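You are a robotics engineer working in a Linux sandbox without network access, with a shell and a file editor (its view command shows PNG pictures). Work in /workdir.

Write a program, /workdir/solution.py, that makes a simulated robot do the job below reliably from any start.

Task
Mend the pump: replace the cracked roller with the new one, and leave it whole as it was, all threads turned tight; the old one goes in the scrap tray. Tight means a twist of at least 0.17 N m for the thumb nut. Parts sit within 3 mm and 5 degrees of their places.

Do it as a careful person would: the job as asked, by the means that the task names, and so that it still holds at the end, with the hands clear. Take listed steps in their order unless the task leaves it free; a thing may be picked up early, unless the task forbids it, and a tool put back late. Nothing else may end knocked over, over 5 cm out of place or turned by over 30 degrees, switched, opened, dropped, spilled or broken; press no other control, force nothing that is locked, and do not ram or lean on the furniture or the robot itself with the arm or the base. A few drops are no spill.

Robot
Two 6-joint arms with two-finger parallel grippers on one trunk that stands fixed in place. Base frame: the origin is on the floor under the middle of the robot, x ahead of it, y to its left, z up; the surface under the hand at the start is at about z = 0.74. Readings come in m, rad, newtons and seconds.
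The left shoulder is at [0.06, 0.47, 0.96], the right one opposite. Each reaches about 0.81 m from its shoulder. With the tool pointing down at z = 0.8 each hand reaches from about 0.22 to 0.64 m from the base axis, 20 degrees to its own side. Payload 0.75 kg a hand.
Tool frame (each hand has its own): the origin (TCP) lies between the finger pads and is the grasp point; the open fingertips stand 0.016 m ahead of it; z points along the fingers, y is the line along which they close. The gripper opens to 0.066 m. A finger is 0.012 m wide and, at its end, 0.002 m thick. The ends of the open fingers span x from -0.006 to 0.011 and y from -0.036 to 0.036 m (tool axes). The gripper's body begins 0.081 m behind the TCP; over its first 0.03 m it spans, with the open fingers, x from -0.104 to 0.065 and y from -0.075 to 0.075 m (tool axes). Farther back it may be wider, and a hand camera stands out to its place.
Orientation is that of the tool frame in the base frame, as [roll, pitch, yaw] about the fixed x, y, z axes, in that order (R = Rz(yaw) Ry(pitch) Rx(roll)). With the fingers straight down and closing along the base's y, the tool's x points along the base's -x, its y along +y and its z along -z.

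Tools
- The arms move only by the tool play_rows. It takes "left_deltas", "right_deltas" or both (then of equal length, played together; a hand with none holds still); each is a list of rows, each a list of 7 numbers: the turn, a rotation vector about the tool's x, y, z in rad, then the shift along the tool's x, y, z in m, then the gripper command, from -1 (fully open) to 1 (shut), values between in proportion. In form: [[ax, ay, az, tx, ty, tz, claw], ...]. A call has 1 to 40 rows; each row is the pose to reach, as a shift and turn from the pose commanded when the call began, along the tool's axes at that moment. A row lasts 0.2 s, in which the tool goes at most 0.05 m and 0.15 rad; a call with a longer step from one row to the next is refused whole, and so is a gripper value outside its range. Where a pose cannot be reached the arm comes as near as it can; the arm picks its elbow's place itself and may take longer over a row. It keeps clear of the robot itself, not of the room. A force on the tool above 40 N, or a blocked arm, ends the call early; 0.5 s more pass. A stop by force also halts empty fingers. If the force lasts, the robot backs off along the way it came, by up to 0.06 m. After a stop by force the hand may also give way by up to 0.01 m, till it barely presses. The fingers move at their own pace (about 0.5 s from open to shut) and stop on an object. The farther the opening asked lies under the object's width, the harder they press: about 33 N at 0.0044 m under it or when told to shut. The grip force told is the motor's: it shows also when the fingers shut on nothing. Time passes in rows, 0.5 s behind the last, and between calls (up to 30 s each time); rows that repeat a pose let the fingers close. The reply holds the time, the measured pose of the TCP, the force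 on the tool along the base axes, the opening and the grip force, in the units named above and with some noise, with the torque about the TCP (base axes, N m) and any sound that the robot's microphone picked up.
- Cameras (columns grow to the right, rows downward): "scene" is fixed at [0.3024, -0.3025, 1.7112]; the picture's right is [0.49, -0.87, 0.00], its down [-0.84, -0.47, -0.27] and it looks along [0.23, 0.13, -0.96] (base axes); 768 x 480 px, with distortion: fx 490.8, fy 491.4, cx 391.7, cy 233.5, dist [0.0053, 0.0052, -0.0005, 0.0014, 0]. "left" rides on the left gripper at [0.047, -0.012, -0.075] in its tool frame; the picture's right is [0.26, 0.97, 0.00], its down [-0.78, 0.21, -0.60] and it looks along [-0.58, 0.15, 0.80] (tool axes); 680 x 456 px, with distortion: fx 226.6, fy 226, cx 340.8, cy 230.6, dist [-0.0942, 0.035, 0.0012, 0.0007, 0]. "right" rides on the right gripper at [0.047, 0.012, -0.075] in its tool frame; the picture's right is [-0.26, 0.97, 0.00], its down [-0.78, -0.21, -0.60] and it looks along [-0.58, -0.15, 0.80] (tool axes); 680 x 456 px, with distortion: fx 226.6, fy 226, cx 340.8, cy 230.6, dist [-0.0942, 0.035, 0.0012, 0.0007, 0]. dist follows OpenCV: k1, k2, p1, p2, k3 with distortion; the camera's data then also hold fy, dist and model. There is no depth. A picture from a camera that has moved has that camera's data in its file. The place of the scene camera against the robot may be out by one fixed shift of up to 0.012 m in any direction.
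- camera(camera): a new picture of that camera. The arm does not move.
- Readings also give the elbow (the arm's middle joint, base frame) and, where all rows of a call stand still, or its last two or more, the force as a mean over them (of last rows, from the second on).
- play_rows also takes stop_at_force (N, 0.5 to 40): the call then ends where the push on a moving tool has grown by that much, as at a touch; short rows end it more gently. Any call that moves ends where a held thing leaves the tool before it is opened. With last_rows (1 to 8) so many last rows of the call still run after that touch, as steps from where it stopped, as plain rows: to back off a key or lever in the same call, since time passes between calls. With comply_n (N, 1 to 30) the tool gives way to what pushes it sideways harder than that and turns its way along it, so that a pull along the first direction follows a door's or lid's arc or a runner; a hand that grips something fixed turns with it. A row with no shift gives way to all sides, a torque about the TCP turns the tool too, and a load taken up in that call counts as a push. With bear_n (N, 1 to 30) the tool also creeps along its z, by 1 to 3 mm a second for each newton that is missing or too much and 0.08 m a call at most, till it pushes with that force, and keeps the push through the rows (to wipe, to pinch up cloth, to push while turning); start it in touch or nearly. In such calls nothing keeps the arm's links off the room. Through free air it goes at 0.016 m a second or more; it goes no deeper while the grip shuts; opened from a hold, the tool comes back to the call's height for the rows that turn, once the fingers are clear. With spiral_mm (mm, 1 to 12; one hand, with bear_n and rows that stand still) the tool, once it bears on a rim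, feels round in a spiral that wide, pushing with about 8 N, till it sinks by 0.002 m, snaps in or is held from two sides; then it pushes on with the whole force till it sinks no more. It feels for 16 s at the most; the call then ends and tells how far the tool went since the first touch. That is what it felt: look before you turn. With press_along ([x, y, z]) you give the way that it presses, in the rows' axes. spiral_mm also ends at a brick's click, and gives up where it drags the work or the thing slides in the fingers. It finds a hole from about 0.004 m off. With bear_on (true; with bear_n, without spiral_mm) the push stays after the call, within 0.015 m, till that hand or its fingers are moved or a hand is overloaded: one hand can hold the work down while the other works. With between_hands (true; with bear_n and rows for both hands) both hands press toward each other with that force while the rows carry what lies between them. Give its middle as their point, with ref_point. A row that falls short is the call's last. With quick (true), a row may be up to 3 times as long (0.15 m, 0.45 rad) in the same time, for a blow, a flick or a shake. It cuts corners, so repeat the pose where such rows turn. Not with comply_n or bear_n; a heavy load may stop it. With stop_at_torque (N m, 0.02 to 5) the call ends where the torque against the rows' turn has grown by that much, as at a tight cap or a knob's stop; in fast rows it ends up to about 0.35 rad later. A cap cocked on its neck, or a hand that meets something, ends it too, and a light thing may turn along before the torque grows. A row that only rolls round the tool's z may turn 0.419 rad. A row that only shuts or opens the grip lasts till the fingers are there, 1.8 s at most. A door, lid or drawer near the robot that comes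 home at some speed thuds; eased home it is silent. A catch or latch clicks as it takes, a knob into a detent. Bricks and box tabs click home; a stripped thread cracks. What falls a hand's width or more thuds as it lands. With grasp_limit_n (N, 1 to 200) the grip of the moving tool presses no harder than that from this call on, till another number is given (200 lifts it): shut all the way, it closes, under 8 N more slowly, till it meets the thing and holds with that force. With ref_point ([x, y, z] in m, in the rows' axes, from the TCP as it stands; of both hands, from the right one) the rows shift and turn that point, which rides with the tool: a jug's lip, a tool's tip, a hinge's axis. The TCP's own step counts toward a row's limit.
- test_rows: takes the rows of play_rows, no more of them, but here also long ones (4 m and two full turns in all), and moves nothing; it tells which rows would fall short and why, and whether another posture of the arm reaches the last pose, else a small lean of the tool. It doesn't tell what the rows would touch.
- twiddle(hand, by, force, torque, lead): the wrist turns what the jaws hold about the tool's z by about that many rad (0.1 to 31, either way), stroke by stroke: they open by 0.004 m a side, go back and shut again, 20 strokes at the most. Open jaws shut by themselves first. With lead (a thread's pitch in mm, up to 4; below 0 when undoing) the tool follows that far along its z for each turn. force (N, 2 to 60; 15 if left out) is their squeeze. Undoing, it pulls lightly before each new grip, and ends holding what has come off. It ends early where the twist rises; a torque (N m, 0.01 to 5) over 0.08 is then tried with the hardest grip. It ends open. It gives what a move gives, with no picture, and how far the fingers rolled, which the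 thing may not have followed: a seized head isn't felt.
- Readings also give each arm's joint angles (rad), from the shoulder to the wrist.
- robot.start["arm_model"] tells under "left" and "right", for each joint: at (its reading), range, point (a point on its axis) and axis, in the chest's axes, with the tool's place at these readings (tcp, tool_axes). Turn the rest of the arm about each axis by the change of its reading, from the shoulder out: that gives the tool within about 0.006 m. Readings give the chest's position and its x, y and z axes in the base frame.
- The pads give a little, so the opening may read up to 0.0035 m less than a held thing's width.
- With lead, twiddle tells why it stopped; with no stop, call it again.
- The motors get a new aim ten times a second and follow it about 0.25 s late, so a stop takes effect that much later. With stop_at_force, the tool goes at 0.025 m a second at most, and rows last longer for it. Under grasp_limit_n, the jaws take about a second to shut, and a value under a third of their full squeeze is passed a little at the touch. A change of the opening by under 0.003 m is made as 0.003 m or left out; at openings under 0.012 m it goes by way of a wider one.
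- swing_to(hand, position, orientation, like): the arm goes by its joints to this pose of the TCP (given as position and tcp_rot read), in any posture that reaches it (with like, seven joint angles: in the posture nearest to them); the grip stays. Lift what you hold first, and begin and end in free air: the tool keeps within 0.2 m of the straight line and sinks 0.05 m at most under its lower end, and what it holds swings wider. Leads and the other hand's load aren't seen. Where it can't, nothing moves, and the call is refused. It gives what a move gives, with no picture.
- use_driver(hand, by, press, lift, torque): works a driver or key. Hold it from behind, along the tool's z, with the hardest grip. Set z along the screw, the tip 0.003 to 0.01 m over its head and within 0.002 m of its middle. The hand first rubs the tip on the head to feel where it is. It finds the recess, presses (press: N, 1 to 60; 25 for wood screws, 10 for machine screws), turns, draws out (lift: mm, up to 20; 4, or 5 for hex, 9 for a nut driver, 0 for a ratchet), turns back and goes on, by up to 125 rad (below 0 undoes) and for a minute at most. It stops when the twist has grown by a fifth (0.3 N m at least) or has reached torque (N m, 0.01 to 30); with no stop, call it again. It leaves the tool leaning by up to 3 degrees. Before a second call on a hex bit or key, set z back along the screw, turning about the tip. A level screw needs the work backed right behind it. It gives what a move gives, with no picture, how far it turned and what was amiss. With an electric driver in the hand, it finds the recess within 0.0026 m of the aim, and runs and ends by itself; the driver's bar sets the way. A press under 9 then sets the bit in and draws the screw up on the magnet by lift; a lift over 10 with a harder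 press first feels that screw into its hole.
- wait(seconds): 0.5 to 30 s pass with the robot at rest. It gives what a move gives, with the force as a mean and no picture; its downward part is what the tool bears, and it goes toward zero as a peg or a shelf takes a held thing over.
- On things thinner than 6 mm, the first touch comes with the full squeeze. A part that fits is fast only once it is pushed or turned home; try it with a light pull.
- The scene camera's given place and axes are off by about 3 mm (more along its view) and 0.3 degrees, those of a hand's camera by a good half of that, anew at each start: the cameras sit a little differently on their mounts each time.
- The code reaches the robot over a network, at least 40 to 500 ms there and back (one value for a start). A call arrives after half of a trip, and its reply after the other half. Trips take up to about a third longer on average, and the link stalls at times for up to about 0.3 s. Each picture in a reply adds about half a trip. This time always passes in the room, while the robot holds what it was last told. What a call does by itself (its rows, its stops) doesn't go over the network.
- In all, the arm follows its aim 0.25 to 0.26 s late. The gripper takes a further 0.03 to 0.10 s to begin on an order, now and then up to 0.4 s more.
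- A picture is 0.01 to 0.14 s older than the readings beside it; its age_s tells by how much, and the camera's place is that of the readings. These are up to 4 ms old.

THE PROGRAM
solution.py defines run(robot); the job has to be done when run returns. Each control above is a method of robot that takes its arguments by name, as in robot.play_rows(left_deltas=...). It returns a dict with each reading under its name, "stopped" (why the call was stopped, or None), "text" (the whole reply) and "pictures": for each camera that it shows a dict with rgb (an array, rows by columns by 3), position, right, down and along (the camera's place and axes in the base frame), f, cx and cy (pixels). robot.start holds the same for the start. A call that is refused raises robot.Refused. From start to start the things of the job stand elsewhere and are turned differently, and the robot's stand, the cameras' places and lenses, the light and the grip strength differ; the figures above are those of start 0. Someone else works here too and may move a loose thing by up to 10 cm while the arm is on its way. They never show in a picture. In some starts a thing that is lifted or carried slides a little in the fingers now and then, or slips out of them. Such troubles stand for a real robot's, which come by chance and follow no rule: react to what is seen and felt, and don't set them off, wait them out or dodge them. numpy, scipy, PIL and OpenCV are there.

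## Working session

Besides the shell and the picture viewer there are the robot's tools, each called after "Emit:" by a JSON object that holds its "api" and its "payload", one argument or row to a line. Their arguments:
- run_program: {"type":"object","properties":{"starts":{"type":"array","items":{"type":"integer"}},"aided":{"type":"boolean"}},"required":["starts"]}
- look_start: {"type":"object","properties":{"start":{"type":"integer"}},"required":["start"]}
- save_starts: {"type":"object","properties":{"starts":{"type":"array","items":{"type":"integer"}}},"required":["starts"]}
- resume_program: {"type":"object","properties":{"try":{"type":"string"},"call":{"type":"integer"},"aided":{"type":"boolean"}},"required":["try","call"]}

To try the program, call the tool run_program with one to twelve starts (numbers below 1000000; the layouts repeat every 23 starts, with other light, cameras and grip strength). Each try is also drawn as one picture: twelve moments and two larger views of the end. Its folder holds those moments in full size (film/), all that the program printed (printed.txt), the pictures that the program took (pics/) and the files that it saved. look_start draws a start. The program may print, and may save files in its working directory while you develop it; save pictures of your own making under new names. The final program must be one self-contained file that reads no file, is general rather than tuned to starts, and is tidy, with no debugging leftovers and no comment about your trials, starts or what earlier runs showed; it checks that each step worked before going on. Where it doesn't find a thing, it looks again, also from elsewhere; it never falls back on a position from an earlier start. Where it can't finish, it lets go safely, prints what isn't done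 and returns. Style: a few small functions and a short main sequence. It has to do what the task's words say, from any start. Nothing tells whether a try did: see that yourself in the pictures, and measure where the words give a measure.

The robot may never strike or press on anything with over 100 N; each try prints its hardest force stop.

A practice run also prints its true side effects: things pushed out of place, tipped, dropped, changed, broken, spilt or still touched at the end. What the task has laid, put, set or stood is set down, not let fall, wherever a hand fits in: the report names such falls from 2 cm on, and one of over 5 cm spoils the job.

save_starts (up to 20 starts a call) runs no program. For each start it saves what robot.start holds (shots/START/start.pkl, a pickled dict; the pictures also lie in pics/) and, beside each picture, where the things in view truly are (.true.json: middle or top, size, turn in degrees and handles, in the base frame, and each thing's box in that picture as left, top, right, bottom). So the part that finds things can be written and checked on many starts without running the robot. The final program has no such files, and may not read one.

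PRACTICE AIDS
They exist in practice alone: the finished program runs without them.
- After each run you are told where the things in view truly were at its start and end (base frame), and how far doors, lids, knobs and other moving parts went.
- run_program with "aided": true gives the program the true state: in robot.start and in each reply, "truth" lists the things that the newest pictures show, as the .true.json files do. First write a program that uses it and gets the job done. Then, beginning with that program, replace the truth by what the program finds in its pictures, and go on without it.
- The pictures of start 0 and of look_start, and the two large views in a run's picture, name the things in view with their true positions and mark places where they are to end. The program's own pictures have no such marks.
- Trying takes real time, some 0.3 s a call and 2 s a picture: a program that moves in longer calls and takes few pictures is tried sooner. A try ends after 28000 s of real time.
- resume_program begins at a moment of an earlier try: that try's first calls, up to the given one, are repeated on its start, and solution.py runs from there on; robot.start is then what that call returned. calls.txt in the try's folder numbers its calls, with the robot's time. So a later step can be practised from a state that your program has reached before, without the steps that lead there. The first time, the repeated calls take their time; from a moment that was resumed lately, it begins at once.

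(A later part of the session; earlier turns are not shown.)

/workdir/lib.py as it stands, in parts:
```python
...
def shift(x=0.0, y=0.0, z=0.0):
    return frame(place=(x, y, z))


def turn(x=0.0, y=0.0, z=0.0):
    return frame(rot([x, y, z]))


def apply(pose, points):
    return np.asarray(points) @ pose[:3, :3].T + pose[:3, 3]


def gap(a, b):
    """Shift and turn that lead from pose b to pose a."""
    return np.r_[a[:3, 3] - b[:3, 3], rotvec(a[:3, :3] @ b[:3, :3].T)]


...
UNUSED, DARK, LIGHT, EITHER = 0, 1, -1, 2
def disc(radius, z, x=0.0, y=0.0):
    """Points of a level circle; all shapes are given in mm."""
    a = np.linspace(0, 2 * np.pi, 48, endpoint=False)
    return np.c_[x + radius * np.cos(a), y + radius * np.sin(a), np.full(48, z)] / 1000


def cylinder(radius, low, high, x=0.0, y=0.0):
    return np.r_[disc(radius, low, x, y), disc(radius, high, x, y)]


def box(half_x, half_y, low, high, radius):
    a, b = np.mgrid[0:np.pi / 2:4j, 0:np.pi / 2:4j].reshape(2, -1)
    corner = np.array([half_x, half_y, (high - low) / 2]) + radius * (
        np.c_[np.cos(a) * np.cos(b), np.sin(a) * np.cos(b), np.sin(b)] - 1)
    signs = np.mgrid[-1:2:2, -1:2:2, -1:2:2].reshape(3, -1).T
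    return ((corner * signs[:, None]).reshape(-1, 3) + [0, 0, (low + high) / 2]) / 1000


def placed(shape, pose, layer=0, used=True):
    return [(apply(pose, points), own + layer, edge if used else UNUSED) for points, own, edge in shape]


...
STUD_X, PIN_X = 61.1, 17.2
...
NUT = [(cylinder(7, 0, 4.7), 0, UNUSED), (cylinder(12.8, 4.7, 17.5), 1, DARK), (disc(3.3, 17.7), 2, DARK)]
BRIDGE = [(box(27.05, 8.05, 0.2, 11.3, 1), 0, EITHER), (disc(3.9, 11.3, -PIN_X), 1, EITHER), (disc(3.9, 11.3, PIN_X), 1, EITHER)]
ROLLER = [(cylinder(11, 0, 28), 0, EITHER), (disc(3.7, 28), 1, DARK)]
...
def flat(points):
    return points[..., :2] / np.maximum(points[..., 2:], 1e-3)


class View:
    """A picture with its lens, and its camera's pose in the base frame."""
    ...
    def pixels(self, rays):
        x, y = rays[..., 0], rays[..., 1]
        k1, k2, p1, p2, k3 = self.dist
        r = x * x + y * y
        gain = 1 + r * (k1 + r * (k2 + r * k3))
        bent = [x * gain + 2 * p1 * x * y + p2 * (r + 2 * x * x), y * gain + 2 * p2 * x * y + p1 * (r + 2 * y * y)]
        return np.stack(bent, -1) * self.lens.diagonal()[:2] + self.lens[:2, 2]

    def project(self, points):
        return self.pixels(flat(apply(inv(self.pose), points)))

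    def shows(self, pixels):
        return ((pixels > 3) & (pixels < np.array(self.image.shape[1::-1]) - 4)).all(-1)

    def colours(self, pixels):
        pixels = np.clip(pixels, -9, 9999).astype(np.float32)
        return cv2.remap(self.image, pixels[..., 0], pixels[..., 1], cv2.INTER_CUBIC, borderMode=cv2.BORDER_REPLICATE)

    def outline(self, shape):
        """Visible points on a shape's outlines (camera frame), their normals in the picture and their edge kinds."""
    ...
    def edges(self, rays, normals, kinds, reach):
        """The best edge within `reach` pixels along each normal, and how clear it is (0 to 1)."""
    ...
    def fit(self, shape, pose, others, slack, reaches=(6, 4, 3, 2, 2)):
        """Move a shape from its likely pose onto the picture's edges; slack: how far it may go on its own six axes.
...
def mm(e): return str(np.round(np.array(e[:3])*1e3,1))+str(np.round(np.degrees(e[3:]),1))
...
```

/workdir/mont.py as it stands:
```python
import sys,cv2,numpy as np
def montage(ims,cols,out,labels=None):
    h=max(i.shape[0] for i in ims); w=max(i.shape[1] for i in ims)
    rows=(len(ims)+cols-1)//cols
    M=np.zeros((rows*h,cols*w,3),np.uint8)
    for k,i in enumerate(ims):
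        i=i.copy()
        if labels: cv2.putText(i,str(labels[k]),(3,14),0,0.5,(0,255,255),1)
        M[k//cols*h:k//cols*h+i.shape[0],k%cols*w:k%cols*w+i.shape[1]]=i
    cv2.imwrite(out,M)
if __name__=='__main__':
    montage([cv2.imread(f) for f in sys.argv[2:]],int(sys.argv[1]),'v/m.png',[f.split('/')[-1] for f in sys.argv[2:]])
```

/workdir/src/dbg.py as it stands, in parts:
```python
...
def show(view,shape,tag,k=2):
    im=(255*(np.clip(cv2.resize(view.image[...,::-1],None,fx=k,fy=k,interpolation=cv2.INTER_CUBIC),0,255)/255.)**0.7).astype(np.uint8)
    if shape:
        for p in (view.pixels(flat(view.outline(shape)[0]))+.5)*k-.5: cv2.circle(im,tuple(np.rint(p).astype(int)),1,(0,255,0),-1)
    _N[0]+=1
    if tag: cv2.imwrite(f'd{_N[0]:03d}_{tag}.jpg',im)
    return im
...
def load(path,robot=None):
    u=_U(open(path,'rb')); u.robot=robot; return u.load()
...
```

```bash
cd /workdir && cat src/[a-e]_*.py src/dbg.py > lib.py && cat > t5.py <<'E'
from lib import *
from mont import montage
L=load('runs/020_start4/log.pkl')
print([(i,t,n) for i,(t,n,*_) in enumerate(L)])
sel=[l for l in L if l[1]=='cover']+[l for l in L if l[0]=='open'][:2]
ims=[show(l[2],None,'')[0:620,370:1000] for l in sel]
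montage(ims,3,'v/m.png',[l[0]+' '+l[1] for l in sel])
E
python t5.py
```

```text
[(0, 'lifted', 'thumb nut'), (1, 'inhand', 'thumb nut'), (2, 'put', 'thumb nut'), (3, 'over', 'cover'), (4, 'lifted', 'cover'), (5, 'inhand', 'cover'), (6, 'put', 'cover'), (7, 'over', 'bridge'), (8, 'lifted', 'bridge'), (9, 'inhand', 'bridge'), (10, 'put', 'bridge'), (11, 'over', 'cracked roller'), (12, 'lifted', 'cracked roller'), (13, 'inhand', 'cracked roller'), (14, 'put', 'cracked roller'), (15, 'open', ''), (16, 'open', ''), (17, 'open', '')]
```

View /workdir/v/m.png

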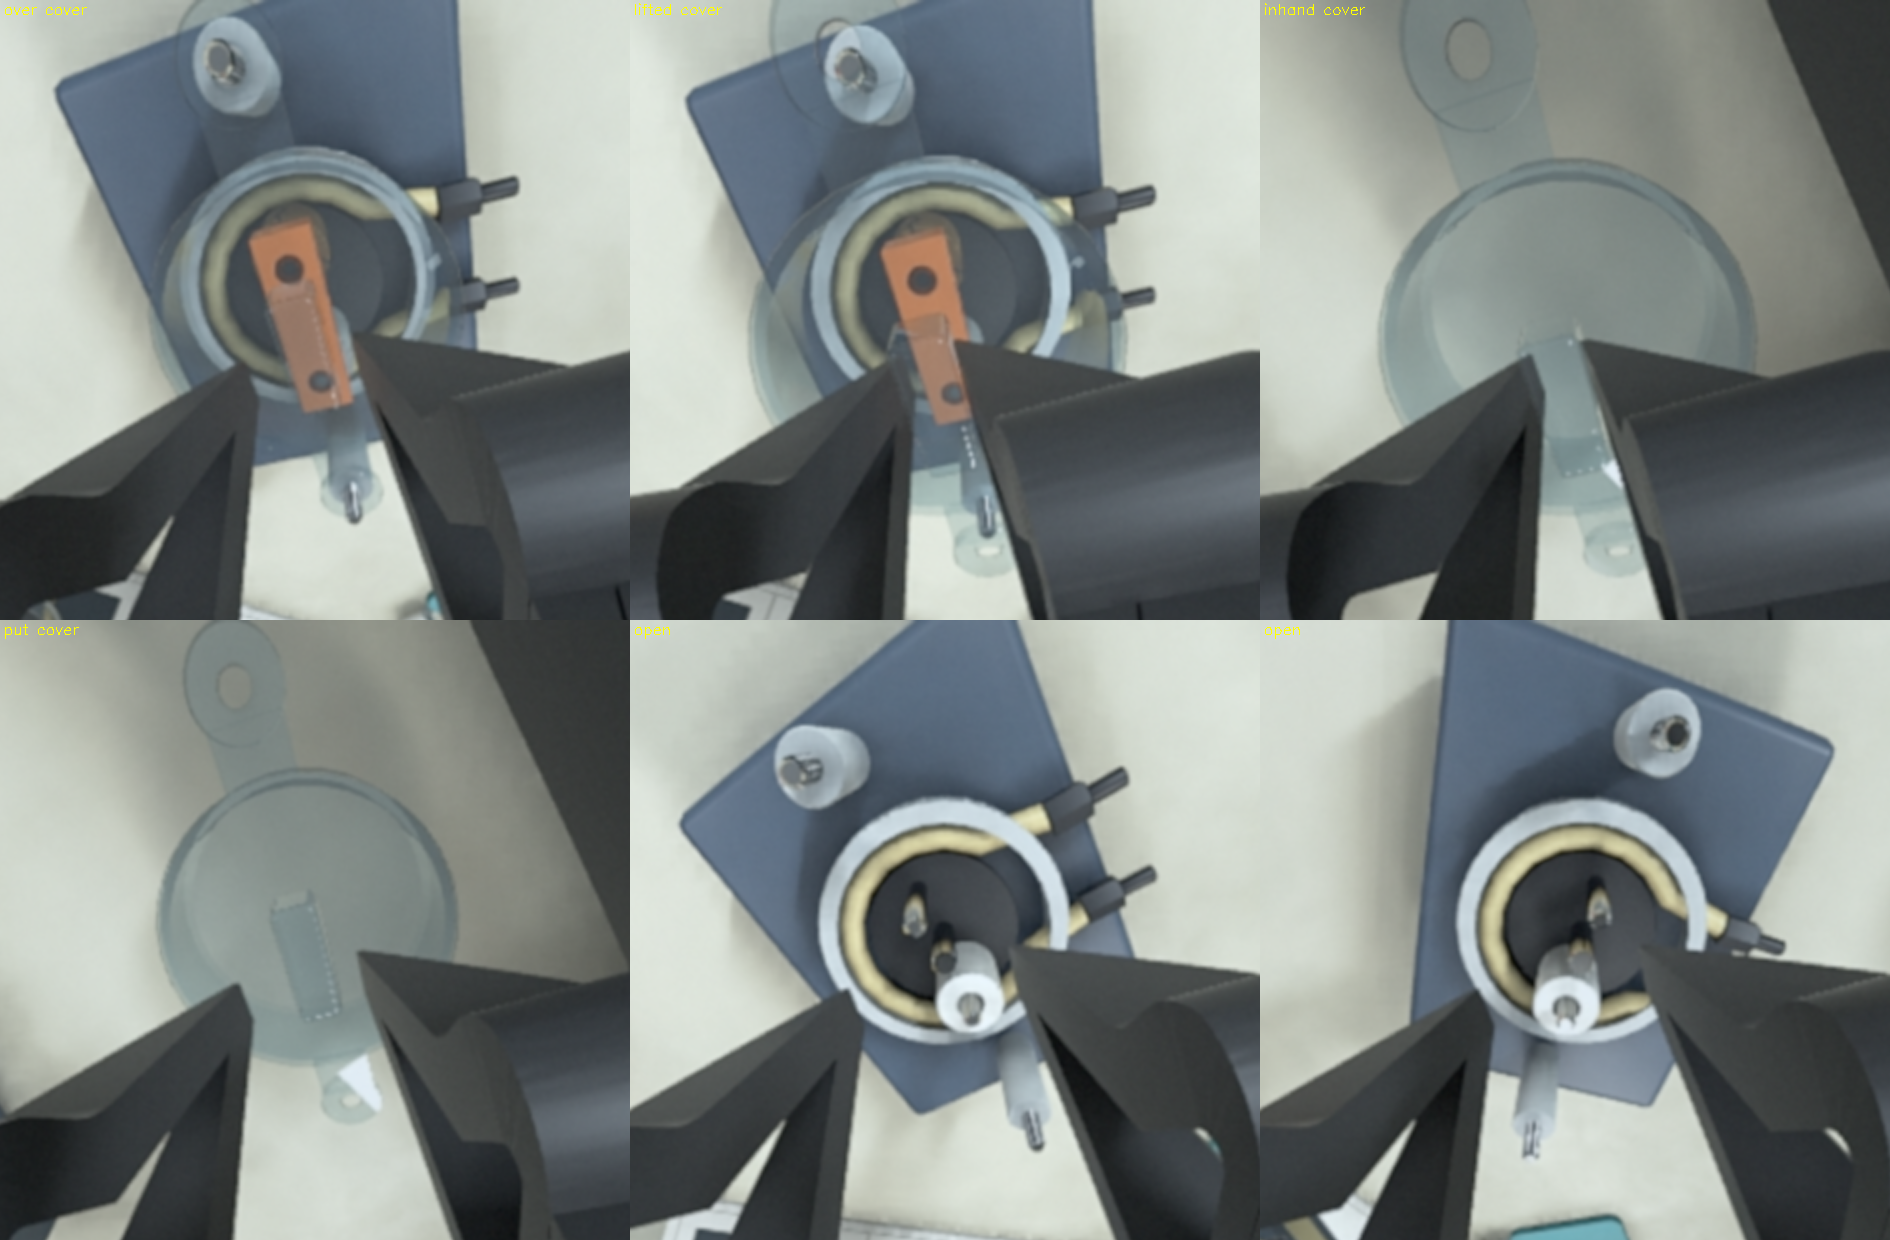

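```bash
cd /workdir && cat > t5.py <<'E'
from lib import *
from mont import montage
L=load('runs/020_start4/log.pkl')
def zoom(v,shape,c,r=45,k=5):
    p=v.project(np.array(c)); M=np.array([[k,0,-(p[0]-r)*k],[0,k,-(p[1]-r)*k]])
    im=cv2.warpAffine(v.image[...,::-1],M,(2*r*k,2*r*k),flags=cv2.INTER_CUBIC); im=(255*(im.clip(0,255)/255)**.6).astype(np.uint8)
    if shape:
        for q in v.pixels(flat(v.outline(shape)[0])): cv2.circle(im,tuple(np.rint(M@[*q,1]).astype(int)),1,(0,255,0),-1)
    return im
def cover(R=43,re=11,rh=3.7,w=9,h=36):
    C=[(cylinder(R,0,h),1,DARK),(box(58,w,h-4,h,.1),0,EITHER)]
    for way in (-1,1): C+=[(cylinder(re,h-4,h,way*STUD_X),1,EITHER),(disc(rh,h-2,way*STUD_X),2,EITHER)]
    return C
if __name__=='__main__':
  for i in (3,4,5,6):
    t,n,v,p,O,W,hp=L[i]
    for C in [cover()]:
        P,q,_=v.fit(C,p,O,[.003]*3+[.1]*3); print(t,mm(gap(inv(p)@P,np.eye(4))),q)
        for j in range(len(C)):
            S=[(a,b,c if k==j else 0) for k,(a,b,c) in enumerate(C)]
            pts,nm,kd=v.outline(placed(S,P)+O)
            if len(pts): tg,cl=v.edges(flat(pts),nm,kd,3); print('   ',j,len(pts),'out mm',np.round(np.median(((tg-flat(pts))*nm).sum(1)*pts[:,2]*1e3),2),'clear',np.round(cl.mean(),2),end='')
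        print()
  ims=[]
  S=[(cylinder(3,66,100,x),0,EITHER) for x in (-PIN_X,0,PIN_X)]
  for i in (15,16,17,11):
    t,n,v,p,O,W,hp=L[i]; ims.append(zoom(v,placed(S,W),apply(W,[0,0,.085])))
  for i in (13,14,9,1):
    t,n,v,p,O,W,hp=L[i]; ims.append(zoom(v,placed({'c':ROLLER,'b':BRIDGE,'t':NUT}[n[0]],p)+O,apply(p,[0,0,.014]),75,3))
  montage(ims,4,'v/m.png')
E
python t5.py
```

```text
over [-0.3  0.7 -0.7][0.7 0.7 0.2] 0.4758364312267658
    0 125 out mm -0.07 clear 0.48    1 23 out mm 0.1 clear 0.56    2 31 out mm -0.04 clear 0.9    3 10 out mm 0.2 clear 0.95    4 57 out mm -0.16 clear 0.48    5 23 out mm -0.18 clear 0.96
lifted [ 0.6 -0.1  0.6][-0.  -1.2 -0.2] 0.5648535564853556
    0 118 out mm -0.15 clear 0.56    1 27 out mm 0.07 clear 0.47    2 3 out mm -0.08 clear 1.0    4 61 out mm -0.08 clear 0.51    5 30 out mm 0.05 clear 0.97
inhand [ 0.4 -0.2  0.6][ 0.1 -0.5  0.1] 0.8907563025210085
    0 119 out mm 0.04 clear 0.99    1 28 out mm 0.13 clear 0.58    4 61 out mm 0.04 clear 0.66    5 30 out mm -0.17 clear 0.87
put [0.5 0.2 0.6][ 0.7 -0.5  0.1] 0.846441947565543
    0 125 out mm 0.01 clear 0.97    1 23 out mm 0.13 clear 0.49    2 30 out mm 0.04 clear 0.89    3 10 out mm -0.3 clear 1.0    4 56 out mm 0.11 clear 0.59    5 22 out mm -0.27 clear 0.72
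```

View /workdir/v/m.png

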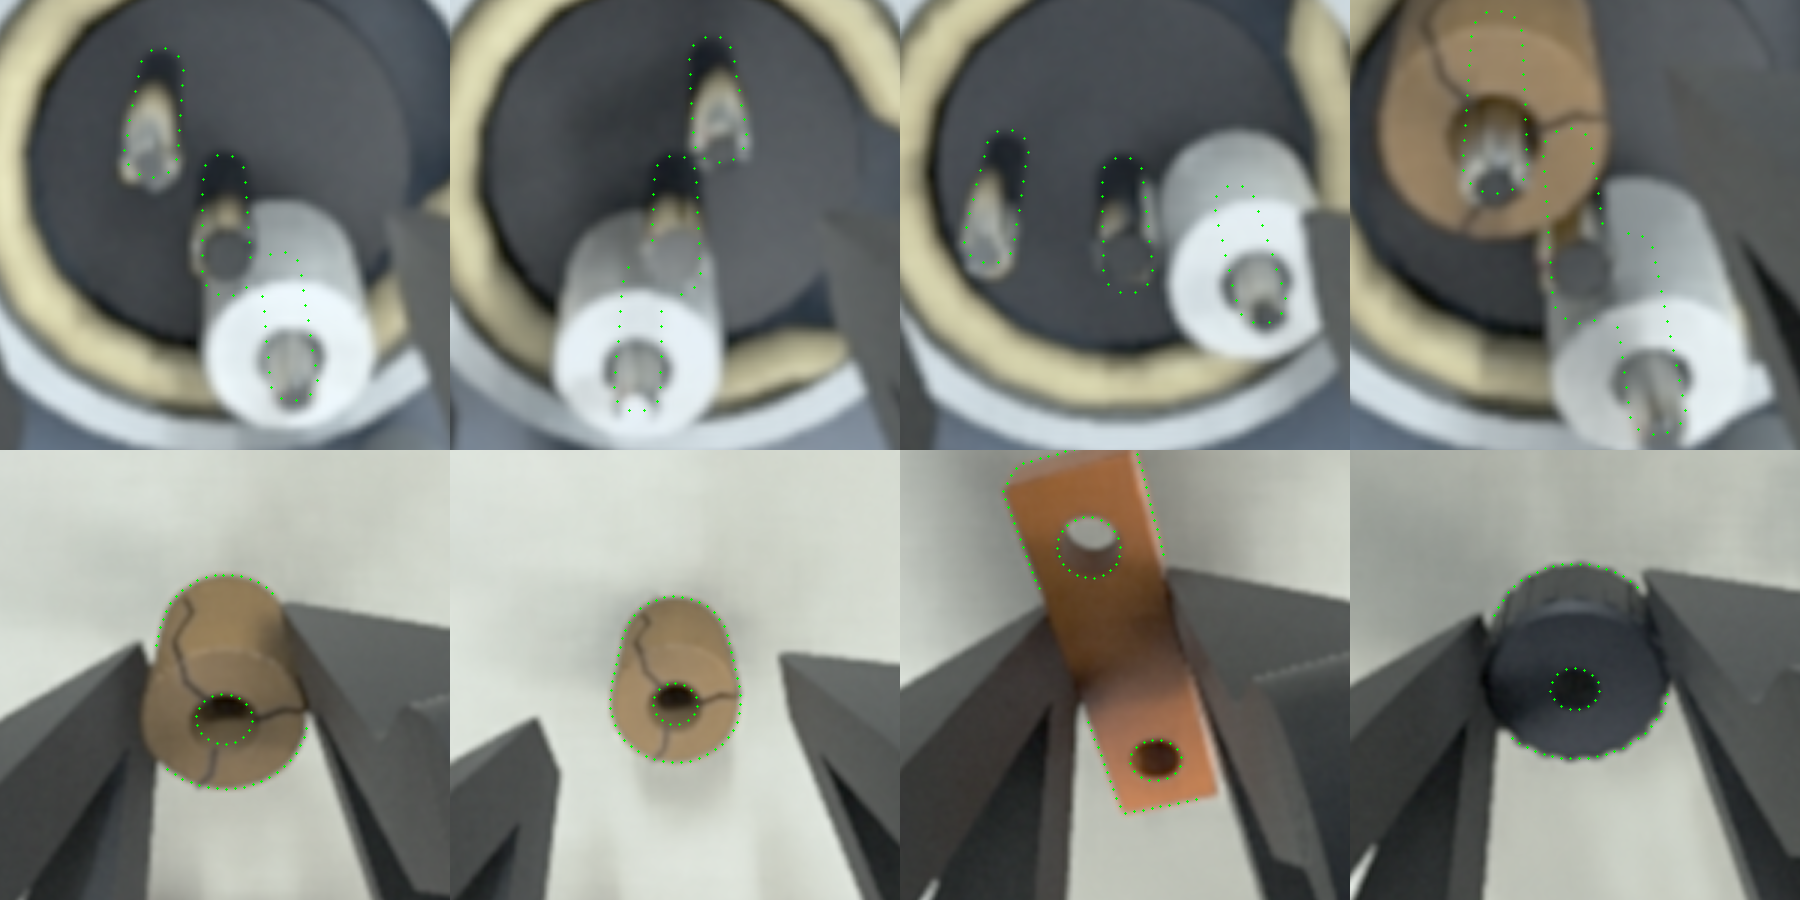

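```bash
cd /workdir && cat > t6.py <<'E'
from lib import *
import json,glob,collections
S=collections.defaultdict(list)
def feat(v,pts):
    x,y=np.mgrid[0.2:0.7:0.01,-.5:.5:0.01]; g=v.project(np.stack([x,y,x*0+.74],-1)); c=v.colours(g)[v.shows(g)]
    c=c[c.sum(1)>np.percentile(c.sum(1),60)]; t=np.median(c,0)
    c=v.colours(v.project(np.array(pts))[None])[0]; l=np.log((c+10)/(t+10))
    return np.median(np.c_[l[:,0]-l[:,1],l[:,2]-l[:,1],l.mean(1)],0),t
for s in range(23):
    st=pickle.load(open(f'shots/{s}/start.pkl','rb'))
    for cam in ('scene',):
        v=View(st['pictures'][cam])
        for o in json.load(open(f'shots/{s}/pics/000_{cam}.true.json'))['things']:
            if 'centre' not in o: continue
            P=shift(*o['centre'])@turn(z=np.radians(o['yaw']))
            pts={'dosing pump housing':[[a*.055,b*.04,0] for a in (-1,1) for b in (-1,1)],'scrap tray':[[a*.03,b*.02,0] for a in (-1,1) for b in (-1,1)],'doser spares board':[[a*.025,b*.025,0] for a in (-1,1) for b in (-1,1)]}.get(o['name'])
            if pts: S[o['name']].append(feat(v,apply(P,pts))[0])
            if o['name']=='new roller':
                b=o['box']; t=feat(v,[o['centre']])[1]; c=v.image[(b[1]+b[3])//2-3:(b[1]+b[3])//2+4,(b[0]+b[2])//2-3:(b[0]+b[2])//2+4].reshape(-1,3); l=np.log((c+10)/(t+10))
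                S['new'].append(np.median(np.c_[l[:,0]-l[:,1],l[:,2]-l[:,1],l.mean(1)],0)); print(s,t.round(),S['new'][-1].round(2),end=' | ' if s%2==0 else '\n')
for t,n,v,p,O,W,hp in load('runs/020_start4/log.pkl'):
    if t in('put','inhand'):
        z={'cover':.036,'bridge':.011,'thumb nut':.017,'cracked roller':.028}[n]; r=.025 if n=='cover' else .006
        S[n].append(feat(v,apply(p,[[a*r,b*r,z] for a in (-1,1) for b in (-1,1)]))[0])
print()
for k,a in S.items(): print(k,np.percentile(a,[10,50,90],axis=0).round(2).tolist())
E
python t6.py
```

```text
0 [240. 228. 194.] [-0.05  0.12 -0.13] | 1 [199. 206. 193.] [-0.    0.06  0.2 ]
2 [220. 214. 194.] [-0.03  0.06 -0.12] | 3 [198. 199. 180.] [-0.02  0.1   0.18]
4 [202. 198. 178.] [-0.02  0.1   0.1 ] | 5 [226. 220. 190.] [-0.03  0.09 -0.03]
6 [206. 190. 155.] [-0.02  0.07 -0.19] | 7 [224. 207. 171.] [-0.04  0.11  0.17]
8 [211. 205. 173.] [-0.04  0.08 -0.04] | 9 [196. 193. 174.] [-0.04  0.08 -0.29]
10 [239. 241. 215.] [-0.01  0.11  0.04] | 11 [227. 227. 203.] [-0.02  0.08  0.13]
12 [157. 145. 118.] [-0.05  0.1   0.2 ] | 13 [248. 247. 220.] [-0.03  0.03 -0.15]
14 [201. 200. 186.] [-0.01  0.08  0.23] | 15 [229. 216. 184.] [-0.01  0.04 -0.27]
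16 [219. 222. 206.] [-0.01  0.03 -0.07] | 17 [188. 191. 173.] [-0.03  0.1   0.04]
18 [171. 162. 137.] [-0.04  0.1   0.12] | 19 [233. 237. 209.] [-0.    0.11  0.06]
20 [215. 202. 181.] [-0.1   0.07 -0.36] | 21 [165. 169. 155.] [-0.04  0.08 -0.06]
22 [193. 189. 155.] [-0.01  0.04 -0.17] | 
dosing pump housing [[-0.13, 0.18, -0.94], [-0.11, 0.22, -0.78], [-0.09, 0.26, -0.65]]
new [[-0.05, 0.04, -0.25], [-0.03, 0.08, -0.03], [-0.01, 0.11, 0.2]]
doser spares board [[-0.59, 0.14, -0.6], [-0.56, 0.15, -0.5], [-0.36, 0.17, -0.44]]
scrap tray [[0.33, 0.07, -1.21], [0.89, 0.11, -0.75], [1.09, 0.13, -0.61]]
thumb nut [[-0.08, 0.18, -1.59], [-0.07, 0.19, -1.45], [-0.07, 0.19, -1.31]]
cover [[-0.07, 0.04, -1.02], [-0.07, 0.05, -0.86], [-0.06, 0.06, -0.7]]
bridge [[0.52, -0.45, -1.49], [0.57, -0.38, -1.08], [0.63, -0.32, -0.66]]
cracked roller [[0.21, -0.33, -0.92], [0.22, -0.3, -0.75], [0.23, -0.28, -0.59]]
```

```bash
cd /workdir && ls && wc -l src/*.py && cat src/a_geom.py src/b_shapes.py
```

```text
D.pkl
D2.pkl
ba.py
crop.py
e1.py
e10.py
e11.py
e12.py
e13.py
e2.py
e3.py
e4.py
e5.py
e6.py
e7.py
e8.py
e9.py
fing.py
fing2.py
kin0.py
lib.py
mock.py
mont.py
pics
runs
shots
solution.py
src
start0
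t1.py
t2.py
t3.py
t4.py
t5.py
t6.py
v
vis0.py
   77 src/a_geom.py
   50 src/b_shapes.py
  121 src/c_vision.py
  166 src/d_hand.py
   50 src/dbg.py
  131 src/e_job.py
  595 total
import cv2
import numpy as np
from numpy.linalg import inv, norm
from scipy.spatial.transform import Rotation

TABLE = 0.74
UP = np.array([0.0, 0.0, 1.0])
OPEN = 0.066


class Trouble(Exception):
    """A step did not work."""


# ---------------------------------------------------------------- geometry

def rot(vector):
    return Rotation.from_rotvec(vector).as_matrix()


def rotvec(pose):
    return Rotation.from_matrix(pose[:3, :3]).as_rotvec()


def frame(axes=np.eye(3), place=(0, 0, 0)):
    pose = np.eye(4)
    pose[:3, :3], pose[:3, 3] = axes, place
    return pose


def shift(x=0.0, y=0.0, z=0.0):
    return frame(place=(x, y, z))


def turn(x=0.0, y=0.0, z=0.0):
    return frame(rot([x, y, z]))


def apply(pose, points):
    return np.asarray(points) @ pose[:3, :3].T + pose[:3, 3]


def gap(a, b):
    """Shift and turn that lead from pose b to pose a."""
    return np.r_[a[:3, 3] - b[:3, 3], rotvec(a[:3, :3] @ b[:3, :3].T)]


def moved(pose, step):
    return frame(rot(step[3:]) @ pose[:3, :3], pose[:3, 3] + step[:3])


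def unit(vectors):
    return vectors / (norm(vectors, axis=-1, keepdims=True) + 1e-12)


def bearing(vector):
    return np.arctan2(vector[1], vector[0])


def wrap(angle, period=2 * np.pi):
    return (angle + period / 2) % period - period / 2


def tilt(pose):
    return np.arccos(min(1.0, abs(pose[2, 2])))


def downward(yaw):
    return turn(z=yaw) @ turn(y=np.pi)


def carry(pose):
    """Turns a small shift and turn of a frame, on its own axes, into the same motion told at the origin."""
    axes = pose[:3, :3]
    return np.block([[axes, np.cross(pose[:3, 3], axes.T).T], [np.zeros((3, 3)), axes]])


# ---------------------------------------------------------------- shapes
# A shape is a list of convex solids (points, layer, edge). A solid hides the outlines of those of its own and lower
# layers. Its own outline is not used, or darker or lighter than what lies round it, or either.

UNUSED, DARK, LIGHT, EITHER = 0, 1, -1, 2


def disc(radius, z, x=0.0, y=0.0):
    """Points of a level circle; all shapes are given in mm."""
    a = np.linspace(0, 2 * np.pi, 48, endpoint=False)
    return np.c_[x + radius * np.cos(a), y + radius * np.sin(a), np.full(48, z)] / 1000


def cylinder(radius, low, high, x=0.0, y=0.0):
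    return np.r_[disc(radius, low, x, y), disc(radius, high, x, y)]


def box(half_x, half_y, low, high, radius):
    a, b = np.mgrid[0:np.pi / 2:4j, 0:np.pi / 2:4j].reshape(2, -1)
    corner = np.array([half_x, half_y, (high - low) / 2]) + radius * (
        np.c_[np.cos(a) * np.cos(b), np.sin(a) * np.cos(b), np.sin(b)] - 1)
    signs = np.mgrid[-1:2:2, -1:2:2, -1:2:2].reshape(3, -1).T
    return ((corner * signs[:, None]).reshape(-1, 3) + [0, 0, (low + high) / 2]) / 1000


def placed(shape, pose, layer=0, used=True):
    return [(apply(pose, points), own + layer, edge if used else UNUSED) for points, own, edge in shape]


def finger_shape(opening):
    tip = [[8.4, 0, 15.2], [-1.3, 0, 15.2], [8.4, 2.4, 15.2], [-1.3, 2.4, 15.2],
           [19.9, 5.3, -40], [-20.9, 5.3, -40], [19.9, 24, -40], [-20.9, 24, -40]]
    root = [[x, y, z] for x, z in ((20, -35), (-20, -35), (31, -47), (28, -62), (-29, -62)) for y in (4, 27)]
    return [((np.array(points) / 1000 + [0, opening / 2, -0.013]) * [1, side, 1], layer, edge)
            for side in (-1, 1) for points, layer, edge in ((tip, 50, DARK), (root, 51, UNUSED))]


STUD_X, PIN_X = 61.1, 17.2
HOUSING = [(box(77.9, 59.85, 3.1, 63.3, 5.1), 0, DARK), (cylinder(43, 63.3, 75), 1, EITHER), (disc(37, 75), 2, DARK)]
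for way in (-1, 1):
    HOUSING += [(cylinder(8, 63.3, 106.5, way * STUD_X), 3, EITHER),
                (cylinder(3, 106.5, 123, way * STUD_X), 4, UNUSED),
                (cylinder(11, 66, 94, way * PIN_X), 3, UNUSED),
                (cylinder(2.95, -71.8, -60, way * 16, 69.2)[:, [0, 2, 1]], 1, DARK),
                (cylinder(6, -60, -43, way * 16, 69.2)[:, [0, 2, 1]], 1, UNUSED)]
NUT = [(cylinder(7, 0, 4.7), 0, UNUSED), (np.r_[cylinder(12.8, 5.3, 16.6), cylinder(11.6, 4.7, 17.6)], 1, DARK), (disc(3.3, 17.7), 2, DARK)]
BRIDGE = [(box(27.05, 8.05, 0.2, 11.3, 1), 0, EITHER), (disc(3.9, 11.3, -PIN_X), 1, EITHER), (disc(3.9, 11.3, PIN_X), 1, EITHER)]
ROLLER = [(cylinder(11, 0, 28), 0, EITHER), (disc(3.7, 28), 1, DARK)]
```

```bash
cd /workdir && cat src/c_vision.py
```

```text
# ---------------------------------------------------------------- vision

def flat(points):
    return points[..., :2] / np.maximum(points[..., 2:], 1e-3)


class View:
    """A picture with its lens, and its camera's pose in the base frame."""

    def __init__(self, picture):
        self.image = cv2.GaussianBlur(picture["rgb"].astype(np.float32), (0, 0), 0.6)
        self.f = picture["f"]
        self.lens = np.array([[self.f, 0, picture["cx"]], [0, picture.get("fy", self.f), picture["cy"]], [0, 0, 1]])
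        self.dist = np.array(picture.get("dist", np.zeros(5)), float)
        axes = np.c_[picture["right"], picture["down"], picture["along"]]
        self.pose = frame(Rotation.from_matrix(axes).as_matrix(), picture["position"])

    def pixels(self, rays):
        x, y = rays[..., 0], rays[..., 1]
        k1, k2, p1, p2, k3 = self.dist
        r = x * x + y * y
        gain = 1 + r * (k1 + r * (k2 + r * k3))
        bent = [x * gain + 2 * p1 * x * y + p2 * (r + 2 * x * x), y * gain + 2 * p2 * x * y + p1 * (r + 2 * y * y)]
        return np.stack(bent, -1) * self.lens.diagonal()[:2] + self.lens[:2, 2]

    def project(self, points):
        return self.pixels(flat(apply(inv(self.pose), points)))

    def shows(self, pixels):
        return ((pixels > 3) & (pixels < np.array(self.image.shape[1::-1]) - 4)).all(-1)

    def colours(self, pixels):
        pixels = np.clip(pixels, -9, 9999).astype(np.float32)
        return cv2.remap(self.image, pixels[..., 0], pixels[..., 1], cv2.INTER_CUBIC, borderMode=cv2.BORDER_REPLICATE)

    def outline(self, shape):
        """Visible points on a shape's outlines (camera frame), their normals in the picture and their edge kinds."""
        hulls = []
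        for points, _, _ in placed(shape, inv(self.pose)):
            hull = points[cv2.convexHull(flat(points).astype(np.float32), returnPoints=False)[:, 0]]
            sides = np.roll(flat(hull), -1, 0) - flat(hull)
            hulls.append((hull, norm(sides, axis=1), unit(sides[:, ::-1] * [1, -1])))
        found = [np.zeros((0, 6))]
        for (hull, lengths, normals), (_, layer, edge) in zip(hulls, shape):
            if edge == UNUSED or hull[:, 2].min() < 0.01:
                continue
            way_round = np.r_[0, np.cumsum(lengths)]
            at = np.linspace(0, way_round[-1], int(np.clip(way_round[-1] * self.f / 3, 10, 500)), endpoint=False)
            corners = np.c_[flat(hull), 1 / hull[:, 2]]
            x, y, near = (np.interp(at, way_round, np.r_[c, c[0]]) for c in corners.T)
            rays = np.c_[x, y]
            seen = self.shows(self.pixels(rays))
            for (other, _, outward), (_, other_layer, _) in zip(hulls, shape):
                if other is not hull and other_layer >= layer:
                    seen &= (rays @ outward.T - (flat(other) * outward).sum(1)).max(1) > 2.5 / self.f
            side = np.searchsorted(way_round, at, "right") - 1
            found.append(np.c_[rays / near[:, None], 1 / near, normals[side], np.full(len(at), edge)][seen])
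        found = np.vstack(found)
        return found[:, :3], found[:, 3:5], found[:, 5]

    def edges(self, rays, normals, kinds, reach):
        """The best edge within `reach` pixels along each normal, and how clear it is (0 to 1)."""
        steps = np.arange(-reach - 1, reach + 1.1, 0.5)
        lines = rays[:, None] + steps[:, None] * normals[:, None] / self.f
        beside = normals[:, None, ::-1] * [1, -1] / self.f
        colours = sum(self.colours(self.pixels(lines + k * beside)) for k in (-1, 0, 1)) / 3
        change = colours[:, 2:] - colours[:, :-2]
        slope = norm(change, axis=2) * ((kinds[:, None] == EITHER) | (change.sum(2) * kinds[:, None] > 0))
        before, peak, after, steps = slope[:, :-2], slope[:, 1:-1], slope[:, 2:], steps[2:-2]
        merit = peak * (peak > before) * (peak >= after) * np.exp(-0.7 * (steps / reach) ** 2)
        best = np.arange(len(rays)), merit.argmax(1)
        fine = (after - before)[best] / np.maximum((2 * peak - before - after)[best], 1e-6)
        offsets = steps[best[1]] + np.clip(fine, -1, 1) / 4
        return rays + normals * offsets[:, None] / self.f, np.clip((peak[best] - 3) / 10, 0, 1) * (merit[best] > 0)

    def fit(self, shape, pose, others, slack, reaches=(6, 4, 3, 2, 2)):
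        """Move a shape from its likely pose onto the picture's edges; slack: how far it may go on its own six axes.

        Gives the pose, the share of the outline that lies on edges, and the fit's information matrix."""
        likely, prior = pose, np.diag(1 / np.square(slack))
        for reach in reaches:
            points, normals, kinds = self.outline(placed(shape, pose) + others)
            if len(points) < 12:
                return pose, 0.0, prior
            targets, clear = self.edges(flat(points), normals, kinds, reach)
            own = apply(inv(pose) @ self.pose, points)
            for _ in range(4):
                to_camera = inv(self.pose) @ pose
                points = apply(to_camera, own)
                miss = ((targets - flat(points)) * normals).sum(1) * self.f
                pull = np.c_[normals, -(normals * flat(points)).sum(1)] / points[:, 2:] * self.f @ to_camera[:3, :3]
                jacobian = np.c_[pull, np.cross(own, pull)]
                weighted = jacobian.T * clear / (1 + (4 * miss / reach) ** 2) ** 2
                information = weighted @ jacobian + prior
                step = np.linalg.solve(information, weighted @ miss - prior @ gap(inv(likely) @ pose, np.eye(4)))
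                pose = pose @ moved(np.eye(4), step)
        return pose, float(np.mean((abs(miss) < 1) * (clear > 0.2))), information

    def contrast(self, shape, poses, others):
        """How well the outline of a shape lies along edges of the picture, for many poses close to the first."""
        points, normals, kinds = self.outline(placed(shape, poses[0]) + others)
        if len(points) < 12:
            return np.zeros(len(poses))
        some = slice(None, None, len(points) // 200 + 1)
        moves = inv(self.pose) @ np.array(poses) @ inv(poses[0]) @ self.pose
        rays = flat(points[some] @ moves[:, :3, :3].transpose(0, 2, 1) + moves[:, None, :3, 3])
        out = normals[some] * 2 / self.f
        across, along = (self.colours(self.pixels(rays + d)) - self.colours(self.pixels(rays - d))
                         for d in (out, out[:, ::-1] * [1, -1]))
        right_way = (kinds[some] == EITHER) | (across.sum(2) * kinds[some] > 0)
        return (np.sqrt(norm(across, axis=2)) * right_way - np.sqrt(norm(along, axis=2))).mean(1)

    def search(self, shape, pose, others, reach, step, turns=(0,)):
        """The best of the poses on a level grid round the given one."""
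        grid = np.arange(-round(reach / step), round(reach / step) + 1) * step
        shifts = np.array([shift()] + [shift(x, y) for x in grid for y in grid])
        poses = [shifts @ pose @ turn(z=angle) for angle in turns]
        scores = np.concatenate([self.contrast(shape, group, others) for group in poses])
        return np.concatenate(poses)[scores.argmax()]
```

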